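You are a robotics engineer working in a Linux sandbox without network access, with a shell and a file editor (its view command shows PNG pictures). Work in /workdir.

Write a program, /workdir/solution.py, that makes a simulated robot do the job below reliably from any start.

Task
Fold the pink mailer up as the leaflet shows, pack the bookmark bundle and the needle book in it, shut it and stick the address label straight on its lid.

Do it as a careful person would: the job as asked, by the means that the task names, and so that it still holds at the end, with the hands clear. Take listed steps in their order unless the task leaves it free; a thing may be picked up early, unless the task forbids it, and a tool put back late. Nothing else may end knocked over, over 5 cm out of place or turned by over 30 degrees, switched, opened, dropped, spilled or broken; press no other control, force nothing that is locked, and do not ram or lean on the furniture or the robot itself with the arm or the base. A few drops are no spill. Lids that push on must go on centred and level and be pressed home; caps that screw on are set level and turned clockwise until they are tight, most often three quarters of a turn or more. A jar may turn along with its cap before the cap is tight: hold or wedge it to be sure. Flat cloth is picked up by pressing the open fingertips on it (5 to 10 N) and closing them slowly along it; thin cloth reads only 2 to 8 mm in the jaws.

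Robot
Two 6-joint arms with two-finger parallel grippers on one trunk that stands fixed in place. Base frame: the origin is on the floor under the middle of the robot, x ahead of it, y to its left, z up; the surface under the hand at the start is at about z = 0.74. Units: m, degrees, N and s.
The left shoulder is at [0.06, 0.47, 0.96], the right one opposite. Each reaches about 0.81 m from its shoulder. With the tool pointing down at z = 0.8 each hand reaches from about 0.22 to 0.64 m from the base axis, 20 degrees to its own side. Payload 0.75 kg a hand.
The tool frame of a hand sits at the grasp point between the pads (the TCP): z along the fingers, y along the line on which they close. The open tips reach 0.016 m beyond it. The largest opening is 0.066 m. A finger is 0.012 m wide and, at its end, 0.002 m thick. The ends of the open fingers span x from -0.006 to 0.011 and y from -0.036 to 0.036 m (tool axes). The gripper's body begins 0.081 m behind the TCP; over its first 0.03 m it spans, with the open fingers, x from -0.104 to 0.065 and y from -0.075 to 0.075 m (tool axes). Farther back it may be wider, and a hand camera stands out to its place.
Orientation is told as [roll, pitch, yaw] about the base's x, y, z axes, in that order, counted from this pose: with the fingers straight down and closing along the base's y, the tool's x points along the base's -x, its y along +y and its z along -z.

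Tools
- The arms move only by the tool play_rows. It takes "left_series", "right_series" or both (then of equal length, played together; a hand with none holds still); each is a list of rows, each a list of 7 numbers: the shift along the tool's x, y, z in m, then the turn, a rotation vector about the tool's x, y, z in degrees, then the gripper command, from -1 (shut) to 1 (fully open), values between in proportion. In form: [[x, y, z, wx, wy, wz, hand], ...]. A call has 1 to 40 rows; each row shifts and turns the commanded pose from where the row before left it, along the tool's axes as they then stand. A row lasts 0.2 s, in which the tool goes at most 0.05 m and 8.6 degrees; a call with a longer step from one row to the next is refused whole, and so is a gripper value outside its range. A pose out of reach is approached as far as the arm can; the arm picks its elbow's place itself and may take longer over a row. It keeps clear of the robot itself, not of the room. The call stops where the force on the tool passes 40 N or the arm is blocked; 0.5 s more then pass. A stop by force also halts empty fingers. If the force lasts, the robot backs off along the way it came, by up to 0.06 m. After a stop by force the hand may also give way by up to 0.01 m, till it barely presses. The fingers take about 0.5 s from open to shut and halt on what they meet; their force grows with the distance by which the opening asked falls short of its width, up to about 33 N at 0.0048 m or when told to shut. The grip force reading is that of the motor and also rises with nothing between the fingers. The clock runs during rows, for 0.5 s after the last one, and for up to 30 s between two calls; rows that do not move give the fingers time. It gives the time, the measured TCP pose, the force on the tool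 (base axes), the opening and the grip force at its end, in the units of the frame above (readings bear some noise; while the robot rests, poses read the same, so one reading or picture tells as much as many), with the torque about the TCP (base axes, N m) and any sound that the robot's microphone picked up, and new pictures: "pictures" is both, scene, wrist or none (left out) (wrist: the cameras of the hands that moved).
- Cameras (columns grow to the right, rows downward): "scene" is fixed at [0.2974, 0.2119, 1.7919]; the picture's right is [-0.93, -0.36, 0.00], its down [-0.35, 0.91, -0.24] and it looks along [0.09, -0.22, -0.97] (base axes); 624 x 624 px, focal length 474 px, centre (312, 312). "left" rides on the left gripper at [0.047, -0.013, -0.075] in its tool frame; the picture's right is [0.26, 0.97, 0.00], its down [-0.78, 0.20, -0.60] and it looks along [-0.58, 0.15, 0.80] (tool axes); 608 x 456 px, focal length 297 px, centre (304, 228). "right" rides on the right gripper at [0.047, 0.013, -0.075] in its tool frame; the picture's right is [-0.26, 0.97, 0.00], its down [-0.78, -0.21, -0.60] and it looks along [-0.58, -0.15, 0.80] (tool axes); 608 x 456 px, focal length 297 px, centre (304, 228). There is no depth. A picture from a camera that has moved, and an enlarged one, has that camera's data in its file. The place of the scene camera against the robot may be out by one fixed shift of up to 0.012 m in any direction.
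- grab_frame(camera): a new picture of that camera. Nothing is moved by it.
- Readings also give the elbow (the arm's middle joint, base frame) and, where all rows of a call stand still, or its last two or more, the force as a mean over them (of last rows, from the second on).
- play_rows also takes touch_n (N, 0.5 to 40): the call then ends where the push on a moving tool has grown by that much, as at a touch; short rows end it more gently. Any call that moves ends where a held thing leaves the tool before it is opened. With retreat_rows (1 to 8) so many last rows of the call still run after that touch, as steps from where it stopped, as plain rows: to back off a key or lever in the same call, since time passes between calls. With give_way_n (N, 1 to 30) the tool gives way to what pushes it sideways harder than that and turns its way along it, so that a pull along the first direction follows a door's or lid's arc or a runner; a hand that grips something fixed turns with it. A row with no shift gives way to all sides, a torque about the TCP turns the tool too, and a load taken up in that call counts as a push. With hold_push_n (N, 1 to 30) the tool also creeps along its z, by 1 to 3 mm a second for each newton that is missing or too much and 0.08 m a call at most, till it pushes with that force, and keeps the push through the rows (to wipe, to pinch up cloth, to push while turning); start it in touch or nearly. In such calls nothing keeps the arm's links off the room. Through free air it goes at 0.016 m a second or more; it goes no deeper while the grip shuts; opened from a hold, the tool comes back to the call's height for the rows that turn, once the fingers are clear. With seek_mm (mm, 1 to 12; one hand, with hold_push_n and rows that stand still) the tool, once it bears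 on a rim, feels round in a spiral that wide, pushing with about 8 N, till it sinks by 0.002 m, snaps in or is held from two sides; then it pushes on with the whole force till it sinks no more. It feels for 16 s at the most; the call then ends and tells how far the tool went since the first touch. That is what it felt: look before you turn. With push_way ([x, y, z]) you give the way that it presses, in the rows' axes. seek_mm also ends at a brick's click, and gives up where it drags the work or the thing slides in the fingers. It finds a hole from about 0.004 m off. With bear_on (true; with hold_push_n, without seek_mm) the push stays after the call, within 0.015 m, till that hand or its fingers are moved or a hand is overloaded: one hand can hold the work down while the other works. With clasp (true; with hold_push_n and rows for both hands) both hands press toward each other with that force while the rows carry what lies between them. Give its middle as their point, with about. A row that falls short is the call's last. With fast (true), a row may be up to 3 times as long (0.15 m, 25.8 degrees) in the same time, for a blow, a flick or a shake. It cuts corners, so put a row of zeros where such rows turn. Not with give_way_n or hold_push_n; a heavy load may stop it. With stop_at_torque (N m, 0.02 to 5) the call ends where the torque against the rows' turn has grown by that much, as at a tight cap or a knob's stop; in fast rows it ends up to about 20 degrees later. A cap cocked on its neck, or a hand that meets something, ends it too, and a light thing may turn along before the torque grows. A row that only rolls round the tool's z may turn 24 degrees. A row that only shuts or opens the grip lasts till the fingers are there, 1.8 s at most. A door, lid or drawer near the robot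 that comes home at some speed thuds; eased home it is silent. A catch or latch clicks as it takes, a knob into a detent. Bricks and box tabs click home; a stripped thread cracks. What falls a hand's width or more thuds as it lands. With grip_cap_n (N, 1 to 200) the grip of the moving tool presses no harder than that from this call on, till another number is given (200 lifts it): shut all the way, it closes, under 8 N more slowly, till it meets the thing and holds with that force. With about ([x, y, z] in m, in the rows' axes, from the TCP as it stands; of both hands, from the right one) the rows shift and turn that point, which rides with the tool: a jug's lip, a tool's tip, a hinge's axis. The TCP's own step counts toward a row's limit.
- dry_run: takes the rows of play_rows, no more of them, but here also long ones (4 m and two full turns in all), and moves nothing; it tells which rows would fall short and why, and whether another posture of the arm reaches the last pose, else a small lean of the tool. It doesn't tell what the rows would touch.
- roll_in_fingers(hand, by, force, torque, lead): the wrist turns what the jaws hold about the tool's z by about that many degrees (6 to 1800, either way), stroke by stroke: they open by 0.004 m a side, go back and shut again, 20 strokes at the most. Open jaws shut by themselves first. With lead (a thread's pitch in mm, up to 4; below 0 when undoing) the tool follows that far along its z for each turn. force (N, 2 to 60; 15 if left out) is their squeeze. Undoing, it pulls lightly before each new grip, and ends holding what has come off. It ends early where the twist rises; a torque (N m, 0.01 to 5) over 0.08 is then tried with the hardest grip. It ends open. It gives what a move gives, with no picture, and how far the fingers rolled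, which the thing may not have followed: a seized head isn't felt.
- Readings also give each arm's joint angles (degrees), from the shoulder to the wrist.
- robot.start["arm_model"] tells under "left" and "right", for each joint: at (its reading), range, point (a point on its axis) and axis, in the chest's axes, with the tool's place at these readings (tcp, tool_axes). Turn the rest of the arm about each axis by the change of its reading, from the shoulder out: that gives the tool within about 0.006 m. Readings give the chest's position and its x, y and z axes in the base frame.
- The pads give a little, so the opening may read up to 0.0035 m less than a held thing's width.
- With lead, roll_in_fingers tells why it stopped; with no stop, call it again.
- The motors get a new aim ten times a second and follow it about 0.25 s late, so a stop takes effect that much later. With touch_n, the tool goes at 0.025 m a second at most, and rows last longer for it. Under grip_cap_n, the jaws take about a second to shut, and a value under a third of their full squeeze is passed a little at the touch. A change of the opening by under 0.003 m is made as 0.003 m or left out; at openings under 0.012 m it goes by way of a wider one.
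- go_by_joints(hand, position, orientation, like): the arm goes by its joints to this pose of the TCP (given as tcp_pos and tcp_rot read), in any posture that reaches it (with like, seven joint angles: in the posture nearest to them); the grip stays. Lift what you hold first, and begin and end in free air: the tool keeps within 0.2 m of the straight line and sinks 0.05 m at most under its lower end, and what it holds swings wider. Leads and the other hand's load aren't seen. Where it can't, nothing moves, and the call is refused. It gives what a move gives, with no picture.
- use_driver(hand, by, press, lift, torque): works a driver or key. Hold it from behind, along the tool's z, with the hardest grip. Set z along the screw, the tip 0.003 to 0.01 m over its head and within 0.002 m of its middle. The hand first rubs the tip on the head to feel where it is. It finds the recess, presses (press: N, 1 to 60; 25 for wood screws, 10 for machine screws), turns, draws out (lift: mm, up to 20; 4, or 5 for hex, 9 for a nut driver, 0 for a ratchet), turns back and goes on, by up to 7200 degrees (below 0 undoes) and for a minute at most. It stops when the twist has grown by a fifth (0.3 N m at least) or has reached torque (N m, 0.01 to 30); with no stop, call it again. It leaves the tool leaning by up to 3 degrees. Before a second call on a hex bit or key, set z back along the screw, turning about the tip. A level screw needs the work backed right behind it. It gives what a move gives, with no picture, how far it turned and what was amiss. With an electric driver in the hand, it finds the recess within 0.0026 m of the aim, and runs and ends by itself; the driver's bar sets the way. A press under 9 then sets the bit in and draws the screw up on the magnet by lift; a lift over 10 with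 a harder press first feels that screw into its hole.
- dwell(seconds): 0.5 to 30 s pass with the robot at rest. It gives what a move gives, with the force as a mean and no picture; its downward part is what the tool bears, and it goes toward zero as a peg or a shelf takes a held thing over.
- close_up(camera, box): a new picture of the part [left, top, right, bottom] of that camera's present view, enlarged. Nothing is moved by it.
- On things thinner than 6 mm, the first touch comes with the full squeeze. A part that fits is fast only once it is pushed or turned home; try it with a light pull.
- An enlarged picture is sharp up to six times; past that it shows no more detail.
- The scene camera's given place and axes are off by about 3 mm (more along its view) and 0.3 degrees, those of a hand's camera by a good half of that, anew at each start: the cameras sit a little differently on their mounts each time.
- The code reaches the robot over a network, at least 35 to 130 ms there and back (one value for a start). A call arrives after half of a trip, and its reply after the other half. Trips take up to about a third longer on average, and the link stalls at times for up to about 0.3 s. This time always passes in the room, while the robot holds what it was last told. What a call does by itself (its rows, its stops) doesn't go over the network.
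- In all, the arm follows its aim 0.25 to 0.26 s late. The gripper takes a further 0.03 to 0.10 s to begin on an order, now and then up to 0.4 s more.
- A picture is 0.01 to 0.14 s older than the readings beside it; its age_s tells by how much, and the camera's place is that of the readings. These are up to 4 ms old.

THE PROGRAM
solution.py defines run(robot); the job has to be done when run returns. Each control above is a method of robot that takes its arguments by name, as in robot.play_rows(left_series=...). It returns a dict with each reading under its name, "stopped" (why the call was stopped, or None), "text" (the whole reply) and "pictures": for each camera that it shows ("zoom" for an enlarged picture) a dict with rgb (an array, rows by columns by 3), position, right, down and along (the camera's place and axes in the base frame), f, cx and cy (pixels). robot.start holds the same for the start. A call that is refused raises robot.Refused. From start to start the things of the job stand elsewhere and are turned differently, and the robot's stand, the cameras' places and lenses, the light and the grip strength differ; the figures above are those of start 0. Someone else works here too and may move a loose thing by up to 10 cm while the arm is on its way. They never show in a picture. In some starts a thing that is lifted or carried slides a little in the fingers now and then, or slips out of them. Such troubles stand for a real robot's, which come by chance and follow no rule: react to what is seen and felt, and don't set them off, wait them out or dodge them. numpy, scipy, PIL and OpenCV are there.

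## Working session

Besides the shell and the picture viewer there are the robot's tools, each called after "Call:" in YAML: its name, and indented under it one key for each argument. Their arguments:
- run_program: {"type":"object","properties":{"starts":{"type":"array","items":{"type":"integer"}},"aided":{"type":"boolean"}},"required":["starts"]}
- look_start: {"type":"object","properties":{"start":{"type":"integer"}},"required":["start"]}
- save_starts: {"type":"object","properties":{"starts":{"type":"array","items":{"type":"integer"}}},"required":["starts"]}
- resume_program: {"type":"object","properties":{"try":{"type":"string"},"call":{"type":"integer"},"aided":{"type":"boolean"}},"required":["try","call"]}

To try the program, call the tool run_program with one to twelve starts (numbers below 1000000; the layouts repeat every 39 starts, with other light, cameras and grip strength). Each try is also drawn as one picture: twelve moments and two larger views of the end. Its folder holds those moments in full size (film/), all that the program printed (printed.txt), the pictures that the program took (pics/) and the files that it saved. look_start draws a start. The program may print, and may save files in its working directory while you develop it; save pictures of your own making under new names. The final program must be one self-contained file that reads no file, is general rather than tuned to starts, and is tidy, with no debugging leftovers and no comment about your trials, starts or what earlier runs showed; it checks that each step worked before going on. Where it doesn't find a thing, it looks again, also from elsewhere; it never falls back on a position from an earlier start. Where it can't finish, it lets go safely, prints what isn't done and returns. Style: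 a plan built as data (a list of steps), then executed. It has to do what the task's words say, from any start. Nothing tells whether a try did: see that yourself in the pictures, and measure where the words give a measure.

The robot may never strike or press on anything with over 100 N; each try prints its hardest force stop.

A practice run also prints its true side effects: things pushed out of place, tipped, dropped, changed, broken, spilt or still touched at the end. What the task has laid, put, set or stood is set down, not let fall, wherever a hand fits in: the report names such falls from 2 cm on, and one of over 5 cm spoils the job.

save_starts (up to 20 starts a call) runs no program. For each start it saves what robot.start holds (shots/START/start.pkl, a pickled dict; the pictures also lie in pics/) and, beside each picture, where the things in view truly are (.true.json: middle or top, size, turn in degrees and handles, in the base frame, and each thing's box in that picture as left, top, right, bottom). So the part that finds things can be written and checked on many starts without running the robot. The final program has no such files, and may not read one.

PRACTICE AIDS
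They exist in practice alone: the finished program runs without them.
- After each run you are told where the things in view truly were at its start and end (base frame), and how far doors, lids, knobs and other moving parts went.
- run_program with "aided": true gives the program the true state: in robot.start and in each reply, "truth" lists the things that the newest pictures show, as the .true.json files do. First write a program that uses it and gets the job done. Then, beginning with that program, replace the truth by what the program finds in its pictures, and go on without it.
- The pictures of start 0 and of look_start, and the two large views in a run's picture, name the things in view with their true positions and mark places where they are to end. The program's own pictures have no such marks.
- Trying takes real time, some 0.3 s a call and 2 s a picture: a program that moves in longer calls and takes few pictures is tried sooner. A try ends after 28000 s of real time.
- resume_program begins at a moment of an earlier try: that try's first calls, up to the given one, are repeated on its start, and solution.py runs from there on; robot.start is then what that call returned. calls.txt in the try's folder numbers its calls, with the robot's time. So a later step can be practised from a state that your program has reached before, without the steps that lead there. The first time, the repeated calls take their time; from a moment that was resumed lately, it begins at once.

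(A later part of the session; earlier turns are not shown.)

```bash
cd /workdir && for r in 091_start35 091_start37 091_start38 073_start10; do echo == $r; grep -n -B3 -A8 "slipped" runs/$r/log.txt | cut -c1-150 | head -24; done
```

```text
== 091_start35
317-757 1058 pinch bookmark bundle 45.0
318-760 1060 look (0.0,0.0,0.0) err(4.2,-0.6,-0.3) 1013/15 lid=-32/999(e-32,s2)
319-761 1062 SABOTAGE drop bookmark bundle
320:763 1068 TROUBLE the bookmark bundle slipped out of the fingers
321-765 1068 thing bookmark bundle err(-154.0,-53.6,178.2) z748 0
322-765 1068 packed 0.24 [79. 40.]
323-765 1068 NOT DONE pack the bookmark bundle
324-769 1072 look (-0.1,-0.0,-0.0) err(4.2,-0.6,-0.3) 1016/14 lid=-32/999(e-32,s2)
325-771 1072 thing bookmark bundle err(-2.8,-0.5,178.9) z748 0
326-771 1072 find bookmark bundle 0.91
327-776 1082 thing bookmark bundle err(-1.9,1.0,179.8) z748 0
328-776 1082 again bookmark bundle 0.83 2 1
--
341-800 1109 again needle book 0.98 1 1
342-803 1114 pinch needle book 50.9
343-804 1116 SABOTAGE drop needle book
344:806 1122 TROUBLE the needle book slipped out of the fingers
345-808 1122 thing needle book err(-252.0,352.0,57.6) z753 0
346-808 1122 packed 0.0 [82. 94.]
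347-808 1122 NOT DONE pack the needle book
348-812 1124 look (-0.0,0.0,-0.0) err(4.5,0.0,-0.4) 1019/12 lid=-32/999(e-32,s2)
349-814 1124 thing needle book err(-5.3,-0.8,-178.7) z753 0
350-814 1124 find needle book 0.75
351-817 1130 thing needle book err(-5.3,0.1,179.8) z753 0
== 091_start37
307-739 1024 thing bookmark bundle err(-0.3,-3.8,179.9) z829 6
308-739 1024 in hand 0.85 1.0
309-740 1027 SABOTAGE drop bookmark bundle
310:742 1033 TROUBLE the bookmark bundle slipped out of the fingers
311-744 1033 thing bookmark bundle err(-0.0,-3.9,-0.2) z751 0
312-744 1033 packed 0.87 [68. 34.]
313-744 1033 == 18 pack the needle book
314-748 1040 look (0.0,0.2,0.0) err(0.2,-2.0,0.1) 940/16 lid=-33/999(e-34,s2)
315-750 1040 thing needle book err(-0.2,0.8,179.6) z753 0
316-750 1040 find needle book 0.98
317-753 1046 thing needle book err(0.2,2.0,-179.9) z753 0
318-753 1046 again needle book 0.98 1 1
319-756 1050 pinch needle book 51.1
320-759 1052 look (0.0,-0.0,0.0) err(0.3,-2.0,0.1) 970/15 lid=-33/-34(e-33,s2)
321-760 1058 SABOTAGE drop needle book
322:762 1065 TROUBLE the needle book slipped out of the fingers
323-764 1065 thing needle book err(108.8,-18.0,-89.9) z748 0
324-764 1065 packed 0.0 [82. 94.]
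325-764 1065 NOT DONE pack the needle book
326-768 1070 look (-0.1,-0.0,0.0) err(0.1,-2.0,0.1) 943/15 lid=-33/999(e-33,s2)
327-770 1070 thing needle book err(-1.2,-2.5,-0.5) z748 0
328-770 1070 find needle book 1.0
329-773 1076 thing needle book err(-0.5,-3.2,-0.3) z748 0
330-773 1076 again needle book 1.0 1 0
== 091_start38
307-726 1000 pinch bookmark bundle 45.0
308-729 1002 look (-0.0,-0.0,0.0) err(3.4,13.3,-0.3) 983/10 lid=-34/999(e-34,s3)
309-730 1008 SABOTAGE drop bookmark bundle
310:732 1014 TROUBLE the bookmark bundle slipped out of the fingers
311-734 1014 thing bookmark bundle err(-184.5,-31.9,-180.0) z748 0
312-734 1014 packed 0.26 [77. 42.]
313-734 1014 NOT DONE pack the bookmark bundle
314-738 1019 look (0.1,0.0,0.0) err(3.5,13.3,-0.3) 985/9 lid=-34/-36(e-34,s3)
315-740 1019 thing bookmark bundle err(-2.3,-12.5,-179.8) z748 0
316-740 1019 find bookmark bundle 0.84
317-745 1029 thing bookmark bundle err(-4.0,-11.0,179.8) z748 0
318-745 1029 again bookmark bundle 0.82 2 0
--
332-772 1068 pinch needle book 51.0
333-775 1070 look (-0.0,-0.0,-0.0) err(3.4,13.4,-0.0) 991/7 lid=-33/-35(e-33,s2)
334-776 1075 SABOTAGE drop needle book
335:778 1081 TROUBLE the needle book slipped out of the fingers
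336-780 1081 thing needle book err(-116.4,8.2,89.0) z748 0
337-780 1081 packed 0.0 [82. 94.]
338-780 1081 NOT DONE pack the needle book
339-784 1087 look (-0.1,-0.0,-0.0) err(3.3,13.3,-0.0) 999/10 lid=-33/-35(e-33,s2)
340-786 1087 thing needle book err(-2.7,-13.5,179.5) z748 0
341-786 1087 find needle book 0.84
342-789 1093 thing needle book err(-4.4,-10.7,179.4) z748 0
== 073_start10
11-31 35 lag [ 0.7 -0.4  2.2]
12-32 38 pinch edge of the L wing 56.6
13-34 40 pried 40.7 LW=7
14:35 44 TROUBLE the L wing slipped off the finger
15-38 44 look (5.2,2.2,-1.0) back=-0/-0 lid=0/-0
16-38 44 NOT DONE raise the back wall
17-41 44 look (0.0,0.0,0.0) back=-0/-0 lid=0/0
18-41 44 place 20 [385.  20.] -90
19-41 44 plan left 16 18 16 0 ((15, 0, 3), 25, 15, -30)
20-41 44 place 20 [385.  20.] -90
21-41 44 plan right -99 -4 16 0 ((0, 12, 3), 15, -15, 30)
22-46 48 look (0.0,0.0,0.0)
23-47 51 lag [ 1.5 -1.7  2.4]
24-48 53 pinch edge of the L wing 54.9
25-50 56 pried 46.9 LW=27
26:51 60 TROUBLE the L wing slipped off the finger
27-54 60 look (8.0,1.2,-1.0) back=-0/-0 lid=0/0 LW=9/0
28-54 60 NOT DONE raise the back wall
29-54 60 == end
```

Call:
resume_program:
  try: "116_start25"
  call: 704
  aided: true

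```text
start 25: the program ran to its end; ended at 1121 s after 108 calls; force stops 0; side effects: none; picture: runs/117_start25/film.png
truly, at the start (base frame, m): pink mailer middle [0.267, 0.012, 0.741], turned -87.0 degrees; bookmark bundle middle [0.43, 0.295, 0.753], turned -137.0 degrees; pink mailer inside top [0.271, 0.012, 0.743], turned -87.0 degrees; needle book middle [0.361, 0.375, 0.753], turned -143.0 degrees; address label middle [0.307, -0.376, 0.815], turned -118.0 degrees; white order tray middle [0.394, 0.337, 0.746], turned -139.0 degrees; pink mailer left inner wall middle [0.257, 0.197, 0.741], turned to -0.0 degrees (shut 90.0, open 0.0); pink mailer left lid wing middle [0.422, 0.121, 0.741], turned to 0.0 degrees (shut 90.0, open 0.0); pink mailer left back ear middle [0.341, 0.126, 0.741], turned to 0.0 degrees (shut 90.0, open 0.0); pink mailer left wall top middle [0.259, 0.165, 0.741], turned to -0.0 degrees (shut 90.0, open 0.0); pink mailer left outer wall middle [0.261, 0.132, 0.741], turned to -0.0 degrees (shut 90.0, open 0.0); pink mailer right outer wall middle [0.273, -0.109, 0.741], turned to -0.0 degrees (shut 90.0, open 0.0); pink mailer right back ear middle [0.352, -0.094, 0.741], turned to 0.0 degrees (shut 90.0, open 0.0); pink mailer back wall middle [0.348, 0.016, 0.741], turned to -0.0 degrees (shut 90.0, open 0.0); pink mailer right wall top middle [0.275, -0.141, 0.741], turned to -0.0 degrees (shut 90.0, open 0.0); pink mailer right front ear middle [0.193, -0.102, 0.741], turned to -0.0 degrees (shut 90.0, open 0.0)
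truly, at the end (base frame, m): pink mailer middle [0.366, 0.036, 0.741], turned -79.0 degrees; address label middle [0.307, -0.376, 0.815], turned -118.0 degrees; pink mailer left wall top middle [0.349, 0.122, 0.8], turned to 93.5 degrees (shut 90.0, open 0.0); pink mailer left lid wing middle [0.352, 0.112, 0.777], turned to 94.1 degrees (shut 90.0, open 0.0); pink mailer left outer wall middle [0.348, 0.125, 0.771], turned to 89.5 degrees (shut 90.0, open 0.0); pink mailer left inner wall middle [0.35, 0.118, 0.771], turned to 85.8 degrees (shut 90.0, open 0.0); label feeder middle [0.35, -0.399, 0.777], turned -118.0 degrees; pink mailer left front ear middle [0.32, 0.116, 0.77], turned to 89.4 degrees (shut 90.0, open 0.0); pink mailer lid middle [0.366, 0.036, 0.798], turned to 91.5 degrees (shut 90.0, open 0.0); pink mailer back wall middle [0.416, 0.045, 0.771], turned to 91.2 degrees (shut 90.0, open 0.0); pink mailer tuck flap middle [0.318, 0.026, 0.77], turned to 88.1 degrees (shut 90.0, open 0.0); pink mailer front wall middle [0.315, 0.026, 0.771], turned to 89.3 degrees (shut 90.0, open 0.0); white order tray middle [0.394, 0.337, 0.746], turned -139.0 degrees; pink mailer right wall top middle [0.382, -0.05, 0.8], turned to 93.7 degrees (shut 90.0, open 0.0); pink mailer right lid wing middle [0.382, -0.041, 0.777], turned to 93.9 degrees (shut 90.0, open 0.0); pink mailer right inner wall middle [0.382, -0.047, 0.771], turned to 85.5 degrees (shut 90.0, open 0.0)
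truly, parts that move: pink mailer left inner wall turns from 90 (shut) to 0 (open) degrees: -0 at the start, -0 to 116.7 on the way, 85.8 at the end; pink mailer left lid wing turns from 90 (shut) to 0 (open) degrees: 0 at the start, -3.3 to 160.4 on the way, 94.1 at the end; pink mailer left back ear turns from 90 (shut) to 0 (open) degrees: 0 at the start, -62.9 to 160 on the way, 89.5 at the end; pink mailer left wall top turns from 90 (shut) to 0 (open) degrees: -0 at the start, -0.6 to 96.5 on the way, 93.5 at the end; pink mailer left outer wall turns from 90 (shut) to 0 (open) degrees: -0 at the start, -6.3 to 90.5 on the way, 89.5 at the end; pink mailer right outer wall turns from 90 (shut) to 0 (open) degrees: -0 at the start, -8.8 to 90.6 on the way, 89.5 at the end; pink mailer right back ear turns from 90 (shut) to 0 (open) degrees: 0 at the start, -62.9 to 160.8 on the way, 89.5 at the end; pink mailer back wall turns from 90 (shut) to 0 (open) degrees: -0 at the start, -0 to 156.2 on the way, 91.2 at the end
Trouble: the bookmark bundle slipped out of the fingers.
calls 812 sim 1120 real 88
```

```bash
cd /workdir && python3 final.py && cp solution.py tmp/final_v3.py && diff tmp/final_v2.py solution.py; python3 -m pyflakes solution.py 2>&1 | head; grep -n "open(\|truth\|dev(" solution.py | head
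```

```text
long 2618 126 """The label's pose near the expected one, and how much of i
2808 lines
2551a2552
> HANGS = [SAG @ tilted(-curl) for curl in (0, 6, 12)]  # peeling may leave it curled
2616,2617c2617,2618
< def see_label(rig, expected, extent, turn):
<     """The label's pose near the expected one, and how much of its outline is seen."""
---
> def see_label(rig, expected, extent, turn, hangs=(np.eye(4),)):
>     """The label's pose near the expected one, and how much of its outline is seen. The first way to hang is the likeliest."""
2619,2622c2620,2626
<     return max(
<         (search_thing(views, name, expected, extent, turn) for name in ('label', 'shaded label')),
<         key=lambda found: found[1]
<     )
---
>     found = [
>         (*search_thing(views, name, expected @ hang, extent, turn), hang)
>         for hang in hangs
>         for name in ('label', 'shaded label')
>     ]
>     label, seen, hang = max(found, key=lambda fit: fit[1] + 0.1 * (fit[2] is hangs[0]))
>     return label @ inv(hang), seen
2634,2636c2638,2640
<     expected = arm.tip() @ inv(arm.carries.grip) @ SAG
<     peer(rig, 'left', expected)
<     label, seen = see_label(rig, expected, 24, 20)
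---
>     expected = arm.tip() @ inv(arm.carries.grip)
>     peer(rig, 'left', expected @ SAG)
>     label, seen = see_label(rig, expected, 24, 20, HANGS)
2638c2642
<         arm.carries = arm.carries._replace(grip=SAG @ inv(label) @ arm.tip())
---
>         arm.carries = arm.carries._replace(grip=inv(label) @ arm.tip())
2644c2648,2649
< def lower_label(rig):
---
> def lay_label(rig):
>     """Lowers the label onto the lid. It may stay propped on its far edge till a light push lays it flat."""
2645a2651
>     grip = rig.arm[h].carries.grip
2647,2648c2653
<     way = lay_way(rig.mailer, rig.arm[h].carries.grip)
<     rig.move(h, *way[:2], free=True)
---
>     rig.move(h, *lay_way(rig.mailer, grip)[:2], free=True)
2651c2656
<     way = lay_way(rig.mailer, rig.arm[h].carries.grip)
---
>     way = lay_way(rig.mailer, grip)
2653,2670c2658
<     rig.move(h, *way[2:], speed=20, wait=2)
< 
< 
< def lay_label(rig):
<     """Lays the label on the lid without pressing it; if it lies askew there, it is lifted and laid anew."""
<     arm = rig.arm['right']
<     lower_label(rig)
<     for _ in range(2):
<         look(rig)
<         spot = rig.mailer @ LABEL_SPOT
<         label, seen = see_label(rig, spot, 16, 10)
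<         length, angle = apart(spot, label)
<         if seen < 0.55 or (length < 9 and angle < 2.5):
<             return
<         arm.carries = arm.carries._replace(
<             grip=inv(lay_way(rig.mailer, np.eye(4))[-1]) @ spot @ inv(label) @ arm.goal()
<         )
<         lower_label(rig)
---
>     rig.move(h, *way[2:], Push(7), Grip(0, 3), Push(0), speed=20, wait=2)
python3.13: No module named pyflakes
```

Call:
run_program:
  starts: [390,391,393,394,396,397,399,400,402,419,426,427]

```text
start 390: the program ran to its end; ended at 1393 s after 921 calls; force stops 0; side effects: none; picture: runs/118_start390/film.png
truly, at the start (base frame, m): pink mailer middle [0.357, -0.019, 0.741], turned -114.0 degrees; bookmark bundle middle [0.46, 0.282, 0.753], turned 134.0 degrees; pink mailer inside top [0.36, -0.021, 0.743], turned -114.0 degrees; needle book middle [0.538, 0.351, 0.753], turned 128.0 degrees; address label middle [0.399, -0.416, 0.815], turned -65.0 degrees; pink mailer right back ear middle [0.384, -0.152, 0.741], turned to 0.0 degrees (shut 90.0, open 0.0); pink mailer right lid wing middle [0.461, -0.178, 0.741], turned to 0.0 degrees (shut 90.0, open 0.0); pink mailer right outer wall middle [0.307, -0.129, 0.741], turned to -0.0 degrees (shut 90.0, open 0.0); pink mailer right wall top middle [0.293, -0.159, 0.741], turned to -0.0 degrees (shut 90.0, open 0.0); pink mailer right inner wall middle [0.28, -0.188, 0.741], turned to 0.0 degrees (shut 90.0, open 0.0); pink mailer back wall middle [0.431, -0.053, 0.741], turned to -0.0 degrees (shut 90.0, open 0.0); pink mailer lid middle [0.503, -0.086, 0.741], turned to -0.0 degrees (shut 90.0, open 0.0); pink mailer right front ear middle [0.239, -0.087, 0.741], turned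 to -0.0 degrees (shut 90.0, open 0.0); pink mailer left inner wall middle [0.433, 0.149, 0.741], turned to -0.0 degrees (shut 90.0, open 0.0); pink mailer left front ear middle [0.33, 0.114, 0.741], turned to -0.0 degrees (shut 90.0, open 0.0); pink mailer left wall top middle [0.42, 0.12, 0.741], turned to -0.0 degrees (shut 90.0, open 0.0)
truly, at the end (base frame, m): pink mailer middle [0.385, 0.034, 0.741], turned -79.0 degrees; address label middle [0.387, 0.014, 0.8], turned -79.0 degrees; label feeder middle [0.443, -0.396, 0.777], turned -66.0 degrees; white order tray middle [0.5, 0.318, 0.746], turned 132.0 degrees; pink mailer left wall top middle [0.368, 0.12, 0.8], turned to 93.0 degrees (shut 90.0, open 0.0); pink mailer left outer wall middle [0.367, 0.123, 0.771], turned to 89.5 degrees (shut 90.0, open 0.0); pink mailer left front ear middle [0.339, 0.114, 0.77], turned to 89.4 degrees (shut 90.0, open 0.0); pink mailer left inner wall middle [0.368, 0.116, 0.771], turned to 86.3 degrees (shut 90.0, open 0.0); pink mailer left lid wing middle [0.371, 0.112, 0.777], turned to 91.0 degrees (shut 90.0, open 0.0); pink mailer right front ear middle [0.373, -0.058, 0.77], turned to 89.4 degrees (shut 90.0, open 0.0); pink mailer right wall top middle [0.402, -0.052, 0.8], turned to 93.3 degrees (shut 90.0, open 0.0); pink mailer right outer wall middle [0.402, -0.056, 0.771], turned to 89.5 degrees (shut 90.0, open 0.0); pink mailer lid middle [0.385, 0.034, 0.798], turned to 91.5 degrees (shut 90.0, open 0.0); pink mailer right inner wall middle [0.401, -0.049, 0.771], turned to 86.0 degrees (shut 90.0, open 0.0); yellow t-shirt middle [0.6, -0.63, 0.78], its own corners (two of the hem, then the upper outer ends) [[0.587, -0.66, 0.751], [0.596, -0.602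, 0.747], [0.571, -0.544, 0.746], [0.654, -0.68, 0.746]], the middle of its top edge [0.604, -0.587, 0.791], 17% lying open; pink mailer right lid wing middle [0.401, -0.042, 0.777], turned to 95.2 degrees (shut 90.0, open 0.0)
truly, parts that move: pink mailer right back ear turns from 90 (shut) to 0 (open) degrees: 0 at the start, -51.5 to 164.3 on the way, 89.5 at the end; pink mailer right lid wing turns from 90 (shut) to 0 (open) degrees: 0 at the start, 0 to 161.9 on the way, 95.2 at the end; pink mailer right outer wall turns from 90 (shut) to 0 (open) degrees: -0 at the start, -5.3 to 90.6 on the way, 89.5 at the end; pink mailer right wall top turns from 90 (shut) to 0 (open) degrees: -0 at the start, -1.6 to 98.3 on the way, 93.3 at the end; pink mailer right inner wall turns from 90 (shut) to 0 (open) degrees: 0 at the start, 0 to 116.8 on the way, 86 at the end; pink mailer back wall turns from 90 (shut) to 0 (open) degrees: -0 at the start, -0.1 to 152.8 on the way, 91.2 at the end; pink mailer lid turns from 90 (shut) to 0 (open) degrees: -0 at the start, -57.5 to 91.5 on the way, 91.5 at the end; pink mailer right front ear turns from 90 (shut) to 0 (open) degrees: -0 at the start, -27.9 to 161.9 on the way, 89.4 at the end
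Done: find the things.
Done: raise the back wall.
Done: stand the back wall up.
Done: raise the front wall.
Done: stand the front wall up.
Done: fold the left front ear in.
Done: fold the left back ear in.
Done: raise the left side.
Done: roll the left side in and lock it.
Done: fold the right front ear in.
Done: fold the right back ear in.
Done: raise the right side.
Done: roll the right side in and lock it.
Done: bend the tuck flap.
Done: fold the right wing in.
Done: fold the left wing in.
Done: set the mailer out for packing.
Done: pack the bookmark bundle.
Done: pack the needle book.
Done: shut the lid.
Done: peel the label off its feeder.
Done: lay the label on the lid.
Done: let go of the label.
Done: rub the label down.
Done: take the hands away.

start 391: the program ran to its end; ended at 1292 s after 915 calls; force stops 0; side effects: none; picture: runs/118_start391/film.png
truly, at the start (base frame, m): pink mailer middle [0.324, 0.001, 0.741], turned -99.0 degrees; bookmark bundle middle [0.444, 0.355, 0.753], turned 40.0 degrees; pink mailer inside top [0.328, 0.001, 0.743], turned -99.0 degrees; needle book middle [0.508, 0.272, 0.753], turned 34.0 degrees; address label middle [0.363, -0.39, 0.815], turned -95.0 degrees; pink mailer right front ear middle [0.229, -0.095, 0.741], turned to -0.0 degrees (shut 90.0, open 0.0); pink mailer right outer wall middle [0.306, -0.118, 0.741], turned to -0.0 degrees (shut 90.0, open 0.0); pink mailer right wall top middle [0.301, -0.15, 0.741], turned to -0.0 degrees (shut 90.0, open 0.0); pink mailer right inner wall middle [0.297, -0.182, 0.741], turned to -0.0 degrees (shut 90.0, open 0.0); pink mailer left wall top middle [0.347, 0.153, 0.741], turned to -0.0 degrees (shut 90.0, open 0.0); pink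 mailer left inner wall middle [0.352, 0.185, 0.741], turned to -0.0 degrees (shut 90.0, open 0.0); pink mailer left outer wall middle [0.342, 0.121, 0.741], turned to -0.0 degrees (shut 90.0, open 0.0); pink mailer left front ear middle [0.262, 0.122, 0.741], turned to -0.0 degrees (shut 90.0, open 0.0); pink mailer front wall middle [0.244, 0.013, 0.741], turned to 0.0 degrees (shut 90.0, open 0.0); pink mailer right back ear middle [0.386, -0.119, 0.741], turned to 0.0 degrees (shut 90.0, open 0.0); pink mailer left back ear middle [0.419, 0.098, 0.741], turned to 0.0 degrees (shut 90.0, open 0.0)
truly, at the end (base frame, m): pink mailer middle [0.335, 0.039, 0.741], turned -84.0 degrees; address label middle [0.343, 0.021, 0.8], turned -84.0 degrees; label feeder middle [0.411, -0.395, 0.777], turned -95.0 degrees; white order tray middle [0.477, 0.312, 0.746], turned 38.0 degrees; pink mailer left wall top middle [0.326, 0.126, 0.8], turned to 92.5 degrees (shut 90.0, open 0.0); pink mailer left outer wall middle [0.325, 0.13, 0.771], turned to 89.5 degrees (shut 90.0, open 0.0); pink mailer left front ear middle [0.297, 0.123, 0.77], turned to 89.4 degrees (shut 90.0, open 0.0); pink mailer left inner wall middle [0.326, 0.123, 0.772], turned to 86.8 degrees (shut 90.0, open 0.0); pink mailer left lid wing middle [0.328, 0.116, 0.777], turned to 95.4 degrees (shut 90.0, open 0.0); pink mailer right wall top middle [0.345, -0.048, 0.8], turned to 93.1 degrees (shut 90.0, open 0.0); yellow t-shirt middle [0.55, -0.63, 0.78], its own corners (two of the hem, then the upper outer ends) [[0.537, -0.66, 0.751], [0.546, -0.602, 0.747], [0.521, -0.544, 0.746], [0.604, -0.68, 0.746]], the middle of its top edge [0.554, -0.587, 0.791], 17% lying open; pink mailer right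 front ear middle [0.315, -0.051, 0.77], turned to 89.4 degrees (shut 90.0, open 0.0); pink mailer right outer wall middle [0.345, -0.051, 0.771], turned to 89.5 degrees (shut 90.0, open 0.0); pink mailer right inner wall middle [0.344, -0.044, 0.771], turned to 86.1 degrees (shut 90.0, open 0.0); pink mailer lid middle [0.336, 0.039, 0.798], turned to 91.5 degrees (shut 90.0, open 0.0); pink mailer right lid wing middle [0.345, -0.038, 0.777], turned to 95.6 degrees (shut 90.0, open 0.0)
truly, parts that move: pink mailer right front ear turns from 90 (shut) to 0 (open) degrees: -0 at the start, -28.4 to 162.4 on the way, 89.4 at the end; pink mailer right outer wall turns from 90 (shut) to 0 (open) degrees: -0 at the start, -0.8 to 90.6 on the way, 89.5 at the end; pink mailer right wall top turns from 90 (shut) to 0 (open) degrees: -0 at the start, -0.5 to 98.4 on the way, 93.1 at the end; pink mailer right inner wall turns from 90 (shut) to 0 (open) degrees: -0 at the start, -0 to 119.4 on the way, 86.1 at the end; pink mailer left wall top turns from 90 (shut) to 0 (open) degrees: -0 at the start, -0.6 to 97.1 on the way, 92.5 at the end; pink mailer left inner wall turns from 90 (shut) to 0 (open) degrees: -0 at the start, -0 to 118 on the way, 86.8 at the end; pink mailer left outer wall turns from 90 (shut) to 0 (open) degrees: -0 at the start, -5.9 to 90.5 on the way, 89.5 at the end; pink mailer left front ear turns from 90 (shut) to 0 (open) degrees: -0 at the start, -30.5 to 166.6 on the way, 89.4 at the end
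Done: find the things.
Done: raise the back wall.
Done: stand the back wall up.
Done: raise the front wall.
Done: stand the front wall up.
Done: fold the left front ear in.
Done: fold the left back ear in.
Done: raise the left side.
Done: roll the left side in and lock it.
Done: fold the right front ear in.
Done: fold the right back ear in.
Done: raise the right side.
Done: roll the right side in and lock it.
Done: bend the tuck flap.
Done: fold the right wing in.
Done: fold the left wing in.
Done: set the mailer out for packing.
Done: pack the bookmark bundle.
Done: pack the needle book.
Done: shut the lid.
Done: peel the label off its feeder.
Done: lay the label on the lid.
Done: let go of the label.
Done: rub the label down.
Done: take the hands away.

start 393: the program ran to its end; ended at 1280 s after 853 calls; force stops 0; side effects: none; picture: runs/118_start393/film.png
truly, at the start (base frame, m): pink mailer middle [0.345, -0.04, 0.741], turned -106.0 degrees; bookmark bundle middle [0.514, 0.212, 0.753], turned 163.0 degrees; pink mailer inside top [0.349, -0.041, 0.743], turned -106.0 degrees; needle book middle [0.548, 0.311, 0.753], turned 157.0 degrees; address label middle [0.432, -0.42, 0.815], turned -82.0 degrees; pink mailer left front ear middle [0.299, 0.087, 0.741], turned to -0.0 degrees (shut 90.0, open 0.0); pink mailer left inner wall middle [0.397, 0.138, 0.741], turned to -0.0 degrees (shut 90.0, open 0.0); pink mailer left wall top middle [0.388, 0.107, 0.741], turned to -0.0 degrees (shut 90.0, open 0.0); pink mailer left outer wall middle [0.379, 0.076, 0.741], turned to -0.0 degrees (shut 90.0, open 0.0); pink mailer right front ear middle [0.239, -0.124, 0.741], turned to -0.0 degrees (shut 90.0, open 0.0); pink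 mailer right outer wall middle [0.312, -0.156, 0.741], turned to -0.0 degrees (shut 90.0, open 0.0); pink mailer right wall top middle [0.303, -0.188, 0.741], turned to -0.0 degrees (shut 90.0, open 0.0); pink mailer left back ear middle [0.452, 0.043, 0.741], turned to 0.0 degrees (shut 90.0, open 0.0); pink mailer front wall middle [0.268, -0.018, 0.741], turned to 0.0 degrees (shut 90.0, open 0.0); pink mailer right inner wall middle [0.294, -0.218, 0.741], turned to -0.0 degrees (shut 90.0, open 0.0); pink mailer right back ear middle [0.391, -0.168, 0.741], turned to 0.0 degrees (shut 90.0, open 0.0)
truly, at the end (base frame, m): address label middle [0.377, 0.006, 0.8], turned -81.0 degrees; label feeder middle [0.48, -0.413, 0.777], turned -81.0 degrees; pink mailer left wall top middle [0.354, 0.111, 0.8], turned to 93.0 degrees (shut 90.0, open 0.0); white order tray middle [0.532, 0.264, 0.746], turned 161.0 degrees; pink mailer left outer wall middle [0.354, 0.114, 0.771], turned to 89.5 degrees (shut 90.0, open 0.0); pink mailer left front ear middle [0.325, 0.106, 0.77], turned to 89.4 degrees (shut 90.0, open 0.0); pink mailer left inner wall middle [0.355, 0.107, 0.771], turned to 86.3 degrees (shut 90.0, open 0.0); pink mailer left lid wing middle [0.357, 0.101, 0.777], turned to 95.9 degrees (shut 90.0, open 0.0); pink mailer right wall top middle [0.385, -0.062, 0.8], turned to 93.1 degrees (shut 90.0, open 0.0); pink mailer right front ear middle [0.356, -0.067, 0.77], turned to 89.4 degrees (shut 90.0, open 0.0); pink mailer right outer wall middle [0.386, -0.065, 0.771], turned to 89.5 degrees (shut 90.0, open 0.0); pink mailer right inner wall middle [0.385, -0.058, 0.771], turned to 86.2 degrees (shut 90.0, open 0.0); pink mailer right lid wing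 middle [0.385, -0.053, 0.777], turned to 92.4 degrees (shut 90.0, open 0.0); pink mailer lid middle [0.37, 0.025, 0.798], turned to 91.5 degrees (shut 90.0, open 0.0); yellow t-shirt middle [0.6, -0.63, 0.78], its own corners (two of the hem, then the upper outer ends) [[0.587, -0.66, 0.751], [0.596, -0.602, 0.747], [0.571, -0.544, 0.746], [0.654, -0.68, 0.746]], the middle of its top edge [0.604, -0.587, 0.791], 17% lying open; pink mailer back wall middle [0.42, 0.034, 0.771], turned to 91.2 degrees (shut 90.0, open 0.0)
truly, parts that move: pink mailer left front ear turns from 90 (shut) to 0 (open) degrees: -0 at the start, -30.2 to 167 on the way, 89.4 at the end; pink mailer left inner wall turns from 90 (shut) to 0 (open) degrees: -0 at the start, -0 to 115.2 on the way, 86.3 at the end; pink mailer left wall top turns from 90 (shut) to 0 (open) degrees: -0 at the start, -0.5 to 98 on the way, 93 at the end; pink mailer left outer wall turns from 90 (shut) to 0 (open) degrees: -0 at the start, -6.1 to 90.5 on the way, 89.5 at the end; pink mailer right front ear turns from 90 (shut) to 0 (open) degrees: -0 at the start, -27.9 to 158.8 on the way, 89.4 at the end; pink mailer right outer wall turns from 90 (shut) to 0 (open) degrees: -0 at the start, -4.3 to 90.6 on the way, 89.5 at the end; pink mailer right wall top turns from 90 (shut) to 0 (open) degrees: -0 at the start, -0.4 to 98.3 on the way, 93.1 at the end; pink mailer left back ear turns from 90 (shut) to 0 (open) degrees: 0 at the start, -63.2 to 156.5 on the way, 89.5 at the end
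Done: find the things.
Done: raise the back wall.
Done: stand the back wall up.
Done: raise the front wall.
Done: stand the front wall up.
Done: fold the left front ear in.
Done: fold the left back ear in.
Done: raise the left side.
Done: roll the left side in and lock it.
Done: fold the right front ear in.
Done: fold the right back ear in.
Done: raise the right side.
Done: roll the right side in and lock it.
Done: bend the tuck flap.
Done: fold the right wing in.
Done: fold the left wing in.
Done: set the mailer out for packing.
Done: pack the bookmark bundle.
Done: pack the needle book.
Done: shut the lid.
Done: peel the label off its feeder.
Done: lay the label on the lid.
Done: let go of the label.
Done: rub the label down.
Done: take the hands away.

start 394: the program ran to its end; ended at 1226 s after 871 calls; force stops 0; side effects: none; picture: runs/118_start394/film.png
truly, at the start (base frame, m): pink mailer middle [0.344, -0.038, 0.741], turned -114.0 degrees; bookmark bundle middle [0.506, 0.25, 0.753], turned 177.0 degrees; pink mailer inside top [0.347, -0.04, 0.743], turned -114.0 degrees; needle book middle [0.515, 0.355, 0.753], turned 171.0 degrees; address label middle [0.412, -0.4, 0.815], turned -98.0 degrees; pink mailer right outer wall middle [0.295, -0.149, 0.741], turned to -0.0 degrees (shut 90.0, open 0.0); pink mailer right wall top middle [0.281, -0.179, 0.741], turned to -0.0 degrees (shut 90.0, open 0.0); pink mailer right back ear middle [0.372, -0.171, 0.741], turned to 0.0 degrees (shut 90.0, open 0.0); pink mailer right inner wall middle [0.268, -0.208, 0.741], turned to -0.0 degrees (shut 90.0, open 0.0); pink mailer right front ear middle [0.226, -0.107, 0.741], turned to -0.0 degrees (shut 90.0, open 0.0);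 pink mailer back wall middle [0.418, -0.071, 0.741], turned to -0.0 degrees (shut 90.0, open 0.0); pink mailer front wall middle [0.27, -0.006, 0.741], turned to 0.0 degrees (shut 90.0, open 0.0); pink mailer right lid wing middle [0.449, -0.196, 0.741], turned to 0.0 degrees (shut 90.0, open 0.0); pink mailer lid middle [0.49, -0.104, 0.741], turned to -0.0 degrees (shut 90.0, open 0.0); pink mailer left inner wall middle [0.419, 0.131, 0.741], turned to -0.0 degrees (shut 90.0, open 0.0); pink mailer left wall top middle [0.406, 0.102, 0.741], turned to -0.0 degrees (shut 90.0, open 0.0)
truly, at the end (base frame, m): pink mailer middle [0.361, 0.026, 0.741], turned -80.0 degrees; address label middle [0.366, 0.01, 0.8], turned -81.0 degrees; label feeder middle [0.456, -0.407, 0.777], turned -98.0 degrees; white order tray middle [0.511, 0.305, 0.746], turned 175.0 degrees; pink mailer left wall top middle [0.345, 0.113, 0.8], turned to 93.2 degrees (shut 90.0, open 0.0); pink mailer left outer wall middle [0.345, 0.116, 0.771], turned to 89.5 degrees (shut 90.0, open 0.0); pink mailer left front ear middle [0.317, 0.107, 0.77], turned to 89.4 degrees (shut 90.0, open 0.0); pink mailer left inner wall middle [0.346, 0.109, 0.771], turned to 86.1 degrees (shut 90.0, open 0.0); pink mailer left lid wing middle [0.348, 0.104, 0.777], turned to 93.2 degrees (shut 90.0, open 0.0); pink mailer right wall top middle [0.377, -0.06, 0.8], turned to 93.5 degrees (shut 90.0, open 0.0); pink mailer right front ear middle [0.348, -0.065, 0.77], turned to 89.4 degrees (shut 90.0, open 0.0); pink mailer right outer wall middle [0.378, -0.063, 0.771], turned to 89.5 degrees (shut 90.0, open 0.0); pink mailer right inner wall middle [0.377, -0.056, 0.771], turned to 85.8 degrees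 (shut 90.0, open 0.0); pink mailer right lid wing middle [0.377, -0.05, 0.777], turned to 95.2 degrees (shut 90.0, open 0.0); pink mailer lid middle [0.362, 0.027, 0.798], turned to 91.5 degrees (shut 90.0, open 0.0); pink mailer back wall middle [0.411, 0.036, 0.771], turned to 91.2 degrees (shut 90.0, open 0.0)
truly, parts that move: pink mailer right outer wall turns from 90 (shut) to 0 (open) degrees: -0 at the start, -7 to 90.6 on the way, 89.5 at the end; pink mailer right wall top turns from 90 (shut) to 0 (open) degrees: -0 at the start, -0.4 to 98.4 on the way, 93.5 at the end; pink mailer right back ear turns from 90 (shut) to 0 (open) degrees: 0 at the start, -53.8 to 163.5 on the way, 89.5 at the end; pink mailer right inner wall turns from 90 (shut) to 0 (open) degrees: -0 at the start, -0 to 119.5 on the way, 85.8 at the end; pink mailer right front ear turns from 90 (shut) to 0 (open) degrees: -0 at the start, -27.9 to 161.6 on the way, 89.4 at the end; pink mailer back wall turns from 90 (shut) to 0 (open) degrees: -0 at the start, -0.1 to 153.4 on the way, 91.2 at the end; pink mailer front wall turns from 90 (shut) to 0 (open) degrees: 0 at the start, 0 to 146.9 on the way, 89.3 at the end; pink mailer right lid wing turns from 90 (shut) to 0 (open) degrees: 0 at the start, 0 to 162.3 on the way, 95.2 at the end
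Done: find the things.
Done: raise the back wall.
Done: stand the back wall up.
Done: raise the front wall.
Done: stand the front wall up.
Done: fold the left front ear in.
Done: fold the left back ear in.
Done: raise the left side.
Done: roll the left side in and lock it.
Done: fold the right front ear in.
Done: fold the right back ear in.
Done: raise the right side.
Done: roll the right side in and lock it.
Done: bend the tuck flap.
Done: fold the right wing in.
Done: fold the left wing in.
Done: set the mailer out for packing.
Done: pack the bookmark bundle.
Done: pack the needle book.
Done: shut the lid.
Done: peel the label off its feeder.
Done: lay the label on the lid.
Done: let go of the label.
Done: rub the label down.
Done: take the hands away.

start 396: the program ran to its end; ended at 1239 s after 873 calls; force stops 0; side effects: none; picture: runs/118_start396/film.png
truly, at the start (base frame, m): pink mailer middle [0.338, 0.009, 0.741], turned -82.0 degrees; bookmark bundle middle [0.361, 0.291, 0.753], turned -174.0 degrees; pink mailer inside top [0.342, 0.01, 0.743], turned -82.0 degrees; needle book middle [0.353, 0.396, 0.753], turned -180.0 degrees; address label middle [0.356, -0.395, 0.815], turned -91.0 degrees; pink mailer front wall middle [0.258, -0.002, 0.741], turned to 0.0 degrees (shut 90.0, open 0.0); pink mailer right front ear middle [0.273, -0.11, 0.741], turned to -0.0 degrees (shut 90.0, open 0.0); pink mailer right outer wall middle [0.354, -0.11, 0.741], turned to -0.0 degrees (shut 90.0, open 0.0); pink mailer right wall top middle [0.358, -0.143, 0.741], turned to -0.0 degrees (shut 90.0, open 0.0); pink mailer right inner wall middle [0.362, -0.175, 0.741], turned to -0.0 degrees (shut 90.0, open 0.0); pink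 mailer back wall middle [0.418, 0.02, 0.741], turned to -0.0 degrees (shut 90.0, open 0.0); pink mailer right back ear middle [0.431, -0.089, 0.741], turned to 0.0 degrees (shut 90.0, open 0.0); pink mailer left front ear middle [0.244, 0.108, 0.741], turned to -0.0 degrees (shut 90.0, open 0.0); pink mailer left outer wall middle [0.322, 0.129, 0.741], turned to -0.0 degrees (shut 90.0, open 0.0); pink mailer left wall top middle [0.317, 0.161, 0.741], turned to -0.0 degrees (shut 90.0, open 0.0); pink mailer left back ear middle [0.402, 0.129, 0.741], turned to 0.0 degrees (shut 90.0, open 0.0)
truly, at the end (base frame, m): pink mailer middle [0.37, 0.03, 0.741], turned -79.0 degrees; address label middle [0.378, 0.011, 0.8], turned -79.0 degrees; label feeder middle [0.405, -0.396, 0.777], turned -90.0 degrees; white order tray middle [0.357, 0.346, 0.746], turned -176.0 degrees; pink mailer left wall top middle [0.353, 0.116, 0.8], turned to 93.1 degrees (shut 90.0, open 0.0); pink mailer left outer wall middle [0.353, 0.119, 0.771], turned to 89.5 degrees (shut 90.0, open 0.0); pink mailer left inner wall middle [0.354, 0.112, 0.771], turned to 86.2 degrees (shut 90.0, open 0.0); pink mailer left lid wing middle [0.356, 0.107, 0.777], turned to 92.4 degrees (shut 90.0, open 0.0); yellow t-shirt middle [0.55, -0.63, 0.78], its own corners (two of the hem, then the upper outer ends) [[0.537, -0.66, 0.751], [0.546, -0.602, 0.747], [0.521, -0.544, 0.746], [0.604, -0.68, 0.746]], the middle of its top edge [0.554, -0.587, 0.791], 17% lying open; pink mailer right wall top middle [0.386, -0.056, 0.8], turned to 93.5 degrees (shut 90.0, open 0.0); pink mailer right front ear middle [0.357, -0.062, 0.77], turned to 89.4 degrees (shut 90.0, open 0.0); pink mailer right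 outer wall middle [0.387, -0.06, 0.771], turned to 89.5 degrees (shut 90.0, open 0.0); pink mailer lid middle [0.37, 0.03, 0.798], turned to 91.5 degrees (shut 90.0, open 0.0); pink mailer right inner wall middle [0.385, -0.053, 0.771], turned to 85.8 degrees (shut 90.0, open 0.0); pink mailer right lid wing middle [0.385, -0.047, 0.777], turned to 93.2 degrees (shut 90.0, open 0.0); pink mailer back wall middle [0.42, 0.039, 0.771], turned to 91.2 degrees (shut 90.0, open 0.0)
truly, parts that move: pink mailer front wall turns from 90 (shut) to 0 (open) degrees: 0 at the start, 0 to 148.1 on the way, 89.3 at the end; pink mailer right front ear turns from 90 (shut) to 0 (open) degrees: -0 at the start, -33.2 to 161.9 on the way, 89.4 at the end; pink mailer right outer wall turns from 90 (shut) to 0 (open) degrees: -0 at the start, -7.1 to 90.6 on the way, 89.5 at the end; pink mailer right wall top turns from 90 (shut) to 0 (open) degrees: -0 at the start, -0.1 to 98.5 on the way, 93.5 at the end; pink mailer right inner wall turns from 90 (shut) to 0 (open) degrees: -0 at the start, -0 to 112.8 on the way, 85.8 at the end; pink mailer back wall turns from 90 (shut) to 0 (open) degrees: -0 at the start, -0 to 153.8 on the way, 91.2 at the end; pink mailer right back ear turns from 90 (shut) to 0 (open) degrees: 0 at the start, -55 to 164.6 on the way, 89.4 at the end; pink mailer left front ear turns from 90 (shut) to 0 (open) degrees: -0 at the start, -34.1 to 167.3 on the way, 89.4 at the end
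Done: find the things.
Done: raise the back wall.
Done: stand the back wall up.
Done: raise the front wall.
Done: stand the front wall up.
Done: fold the left front ear in.
Done: fold the left back ear in.
Done: raise the left side.
Done: roll the left side in and lock it.
Done: fold the right front ear in.
Done: fold the right back ear in.
Done: raise the right side.
Done: roll the right side in and lock it.
Done: bend the tuck flap.
Done: fold the right wing in.
Done: fold the left wing in.
Done: set the mailer out for packing.
Done: pack the bookmark bundle.
Done: pack the needle book.
Done: shut the lid.
Done: peel the label off its feeder.
Done: lay the label on the lid.
Done: let go of the label.
Done: rub the label down.
Done: take the hands away.

start 397: the program ran to its end; ended at 1239 s after 866 calls; force stops 0; side effects: none; picture: runs/118_start397/film.png
truly, at the start (base frame, m): pink mailer middle [0.341, -0.089, 0.741], turned -82.0 degrees; bookmark bundle middle [0.414, 0.317, 0.753], turned 103.0 degrees; pink mailer inside top [0.345, -0.088, 0.743], turned -82.0 degrees; needle book middle [0.517, 0.337, 0.753], turned 97.0 degrees; address label middle [0.412, -0.387, 0.815], turned -97.0 degrees; pink mailer left inner wall middle [0.314, 0.094, 0.741], turned to -0.0 degrees (shut 90.0, open 0.0); pink mailer left wall top middle [0.319, 0.063, 0.741], turned to -0.0 degrees (shut 90.0, open 0.0); pink mailer left outer wall middle [0.324, 0.03, 0.741], turned to -0.0 degrees (shut 90.0, open 0.0); pink mailer front wall middle [0.261, -0.101, 0.741], turned to 0.0 degrees (shut 90.0, open 0.0); pink mailer back wall middle [0.422, -0.077, 0.741], turned to -0.0 degrees (shut 90.0, open 0.0); pink mailer left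 back ear middle [0.404, 0.031, 0.741], turned to 0.0 degrees (shut 90.0, open 0.0); pink mailer right outer wall middle [0.359, -0.208, 0.741], turned to -0.0 degrees (shut 90.0, open 0.0); pink mailer right front ear middle [0.279, -0.209, 0.741], turned to -0.0 degrees (shut 90.0, open 0.0); pink mailer right back ear middle [0.436, -0.186, 0.741], turned to 0.0 degrees (shut 90.0, open 0.0); pink mailer left front ear middle [0.247, 0.008, 0.741], turned to -0.0 degrees (shut 90.0, open 0.0); pink mailer right wall top middle [0.364, -0.241, 0.741], turned to -0.0 degrees (shut 90.0, open 0.0)
truly, at the end (base frame, m): pink mailer middle [0.36, 0.02, 0.741], turned -79.0 degrees; address label middle [0.36, 0.0, 0.8], turned -81.0 degrees; label feeder middle [0.46, -0.393, 0.777], turned -97.0 degrees; white order tray middle [0.468, 0.327, 0.746], turned 101.0 degrees; pink mailer left wall top middle [0.344, 0.107, 0.8], turned to 93.1 degrees (shut 90.0, open 0.0); pink mailer left outer wall middle [0.343, 0.11, 0.771], turned to 89.5 degrees (shut 90.0, open 0.0); pink mailer left front ear middle [0.315, 0.101, 0.77], turned to 89.4 degrees (shut 90.0, open 0.0); pink mailer left inner wall middle [0.344, 0.103, 0.771], turned to 86.2 degrees (shut 90.0, open 0.0); pink mailer left lid wing middle [0.347, 0.097, 0.777], turned to 94.9 degrees (shut 90.0, open 0.0); pink mailer right wall top middle [0.376, -0.066, 0.8], turned to 93.4 degrees (shut 90.0, open 0.0); pink mailer right front ear middle [0.347, -0.071, 0.77], turned to 89.4 degrees (shut 90.0, open 0.0); pink mailer right outer wall middle [0.376, -0.069, 0.771], turned to 89.5 degrees (shut 90.0, open 0.0); pink mailer right inner wall middle [0.375, -0.062, 0.771], turned to 85.9 degrees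 (shut 90.0, open 0.0); pink mailer right lid wing middle [0.375, -0.056, 0.777], turned to 93.8 degrees (shut 90.0, open 0.0); yellow t-shirt middle [0.601, -0.629, 0.78], its own corners (two of the hem, then the upper outer ends) [[0.587, -0.66, 0.751], [0.597, -0.602, 0.747], [0.571, -0.544, 0.746], [0.654, -0.68, 0.746]], the middle of its top edge [0.604, -0.587, 0.791], 17% lying open; pink mailer lid middle [0.36, 0.02, 0.798], turned to 91.5 degrees (shut 90.0, open 0.0)
truly, parts that move: pink mailer left inner wall turns from 90 (shut) to 0 (open) degrees: -0 at the start, -0 to 112 on the way, 86.2 at the end; pink mailer left wall top turns from 90 (shut) to 0 (open) degrees: -0 at the start, -0.5 to 97.8 on the way, 93.1 at the end; pink mailer left outer wall turns from 90 (shut) to 0 (open) degrees: -0 at the start, -5.3 to 90.6 on the way, 89.5 at the end; pink mailer front wall turns from 90 (shut) to 0 (open) degrees: 0 at the start, 0 to 147 on the way, 89.3 at the end; pink mailer back wall turns from 90 (shut) to 0 (open) degrees: -0 at the start, -0.1 to 155.3 on the way, 91.2 at the end; pink mailer left back ear turns from 90 (shut) to 0 (open) degrees: 0 at the start, -60.1 to 163.3 on the way, 89.5 at the end; pink mailer right outer wall turns from 90 (shut) to 0 (open) degrees: -0 at the start, -8.8 to 90.5 on the way, 89.5 at the end; pink mailer right front ear turns from 90 (shut) to 0 (open) degrees: -0 at the start, -27.9 to 157.8 on the way, 89.4 at the end
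Done: find the things.
Done: raise the back wall.
Done: stand the back wall up.
Done: raise the front wall.
Done: stand the front wall up.
Done: fold the left front ear in.
Done: fold the left back ear in.
Done: raise the left side.
Done: roll the left side in and lock it.
Done: fold the right front ear in.
Done: fold the right back ear in.
Done: raise the right side.
Done: roll the right side in and lock it.
Done: bend the tuck flap.
Done: fold the right wing in.
Done: fold the left wing in.
Done: set the mailer out for packing.
Done: pack the bookmark bundle.
Done: pack the needle book.
Done: shut the lid.
Done: peel the label off its feeder.
Done: lay the label on the lid.
Done: let go of the label.
Done: rub the label down.
Done: take the hands away.

start 399: the program ran to its end; ended at 1257 s after 877 calls; force stops 0; side effects: none; picture: runs/118_start399/film.png
truly, at the start (base frame, m): pink mailer middle [0.325, -0.047, 0.741], turned -73.0 degrees; bookmark bundle middle [0.53, 0.314, 0.753], turned -123.0 degrees; pink mailer inside top [0.328, -0.046, 0.743], turned -73.0 degrees; needle book middle [0.444, 0.375, 0.753], turned -129.0 degrees; address label middle [0.373, -0.362, 0.815], turned -91.0 degrees; pink mailer right outer wall middle [0.36, -0.162, 0.741], turned to -0.0 degrees (shut 90.0, open 0.0); pink mailer right wall top middle [0.37, -0.194, 0.741], turned to -0.0 degrees (shut 90.0, open 0.0); pink mailer right back ear middle [0.433, -0.129, 0.741], turned to 0.0 degrees (shut 90.0, open 0.0); pink mailer right inner wall middle [0.379, -0.224, 0.741], turned to -0.0 degrees (shut 90.0, open 0.0); pink mailer right front ear middle [0.281, -0.176, 0.741], turned to -0.0 degrees (shut 90.0, open 0.0);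 pink mailer back wall middle [0.402, -0.023, 0.741], turned to -0.0 degrees (shut 90.0, open 0.0); pink mailer right lid wing middle [0.508, -0.096, 0.741], turned to 0.0 degrees (shut 90.0, open 0.0); pink mailer left inner wall middle [0.27, 0.13, 0.741], turned to -0.0 degrees (shut 90.0, open 0.0); pink mailer left back ear middle [0.368, 0.081, 0.741], turned to 0.0 degrees (shut 90.0, open 0.0); pink mailer left wall top middle [0.279, 0.099, 0.741], turned to -0.0 degrees (shut 90.0, open 0.0); pink mailer left lid wing middle [0.448, 0.097, 0.741], turned to 0.0 degrees (shut 90.0, open 0.0)
truly, at the end (base frame, m): pink mailer middle [0.376, 0.035, 0.741], turned -78.0 degrees; address label middle [0.384, 0.012, 0.8], turned -79.0 degrees; label feeder middle [0.419, -0.364, 0.777], turned -91.0 degrees; white order tray middle [0.485, 0.346, 0.746], turned -125.0 degrees; pink mailer left wall top middle [0.359, 0.121, 0.8], turned to 93.6 degrees (shut 90.0, open 0.0); pink mailer left outer wall middle [0.358, 0.124, 0.771], turned to 89.5 degrees (shut 90.0, open 0.0); pink mailer left front ear middle [0.33, 0.115, 0.77], turned to 89.4 degrees (shut 90.0, open 0.0); pink mailer left inner wall middle [0.36, 0.117, 0.771], turned to 85.7 degrees (shut 90.0, open 0.0); pink mailer left lid wing middle [0.362, 0.111, 0.777], turned to 95.8 degrees (shut 90.0, open 0.0); pink mailer right front ear middle [0.365, -0.057, 0.77], turned to 89.4 degrees (shut 90.0, open 0.0); pink mailer right wall top middle [0.394, -0.051, 0.8], turned to 93.7 degrees (shut 90.0, open 0.0); pink mailer right outer wall middle [0.395, -0.054, 0.771], turned to 89.5 degrees (shut 90.0, open 0.0); pink mailer lid middle [0.377, 0.035, 0.798], turned to 91.5 degrees (shut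 90.0, open 0.0); pink mailer right inner wall middle [0.393, -0.047, 0.771], turned to 85.6 degrees (shut 90.0, open 0.0); yellow t-shirt middle [0.6, -0.63, 0.78], its own corners (two of the hem, then the upper outer ends) [[0.587, -0.66, 0.751], [0.596, -0.602, 0.747], [0.571, -0.544, 0.746], [0.654, -0.68, 0.746]], the middle of its top edge [0.604, -0.587, 0.791], 17% lying open; pink mailer right lid wing middle [0.393, -0.041, 0.777], turned to 93.9 degrees (shut 90.0, open 0.0)
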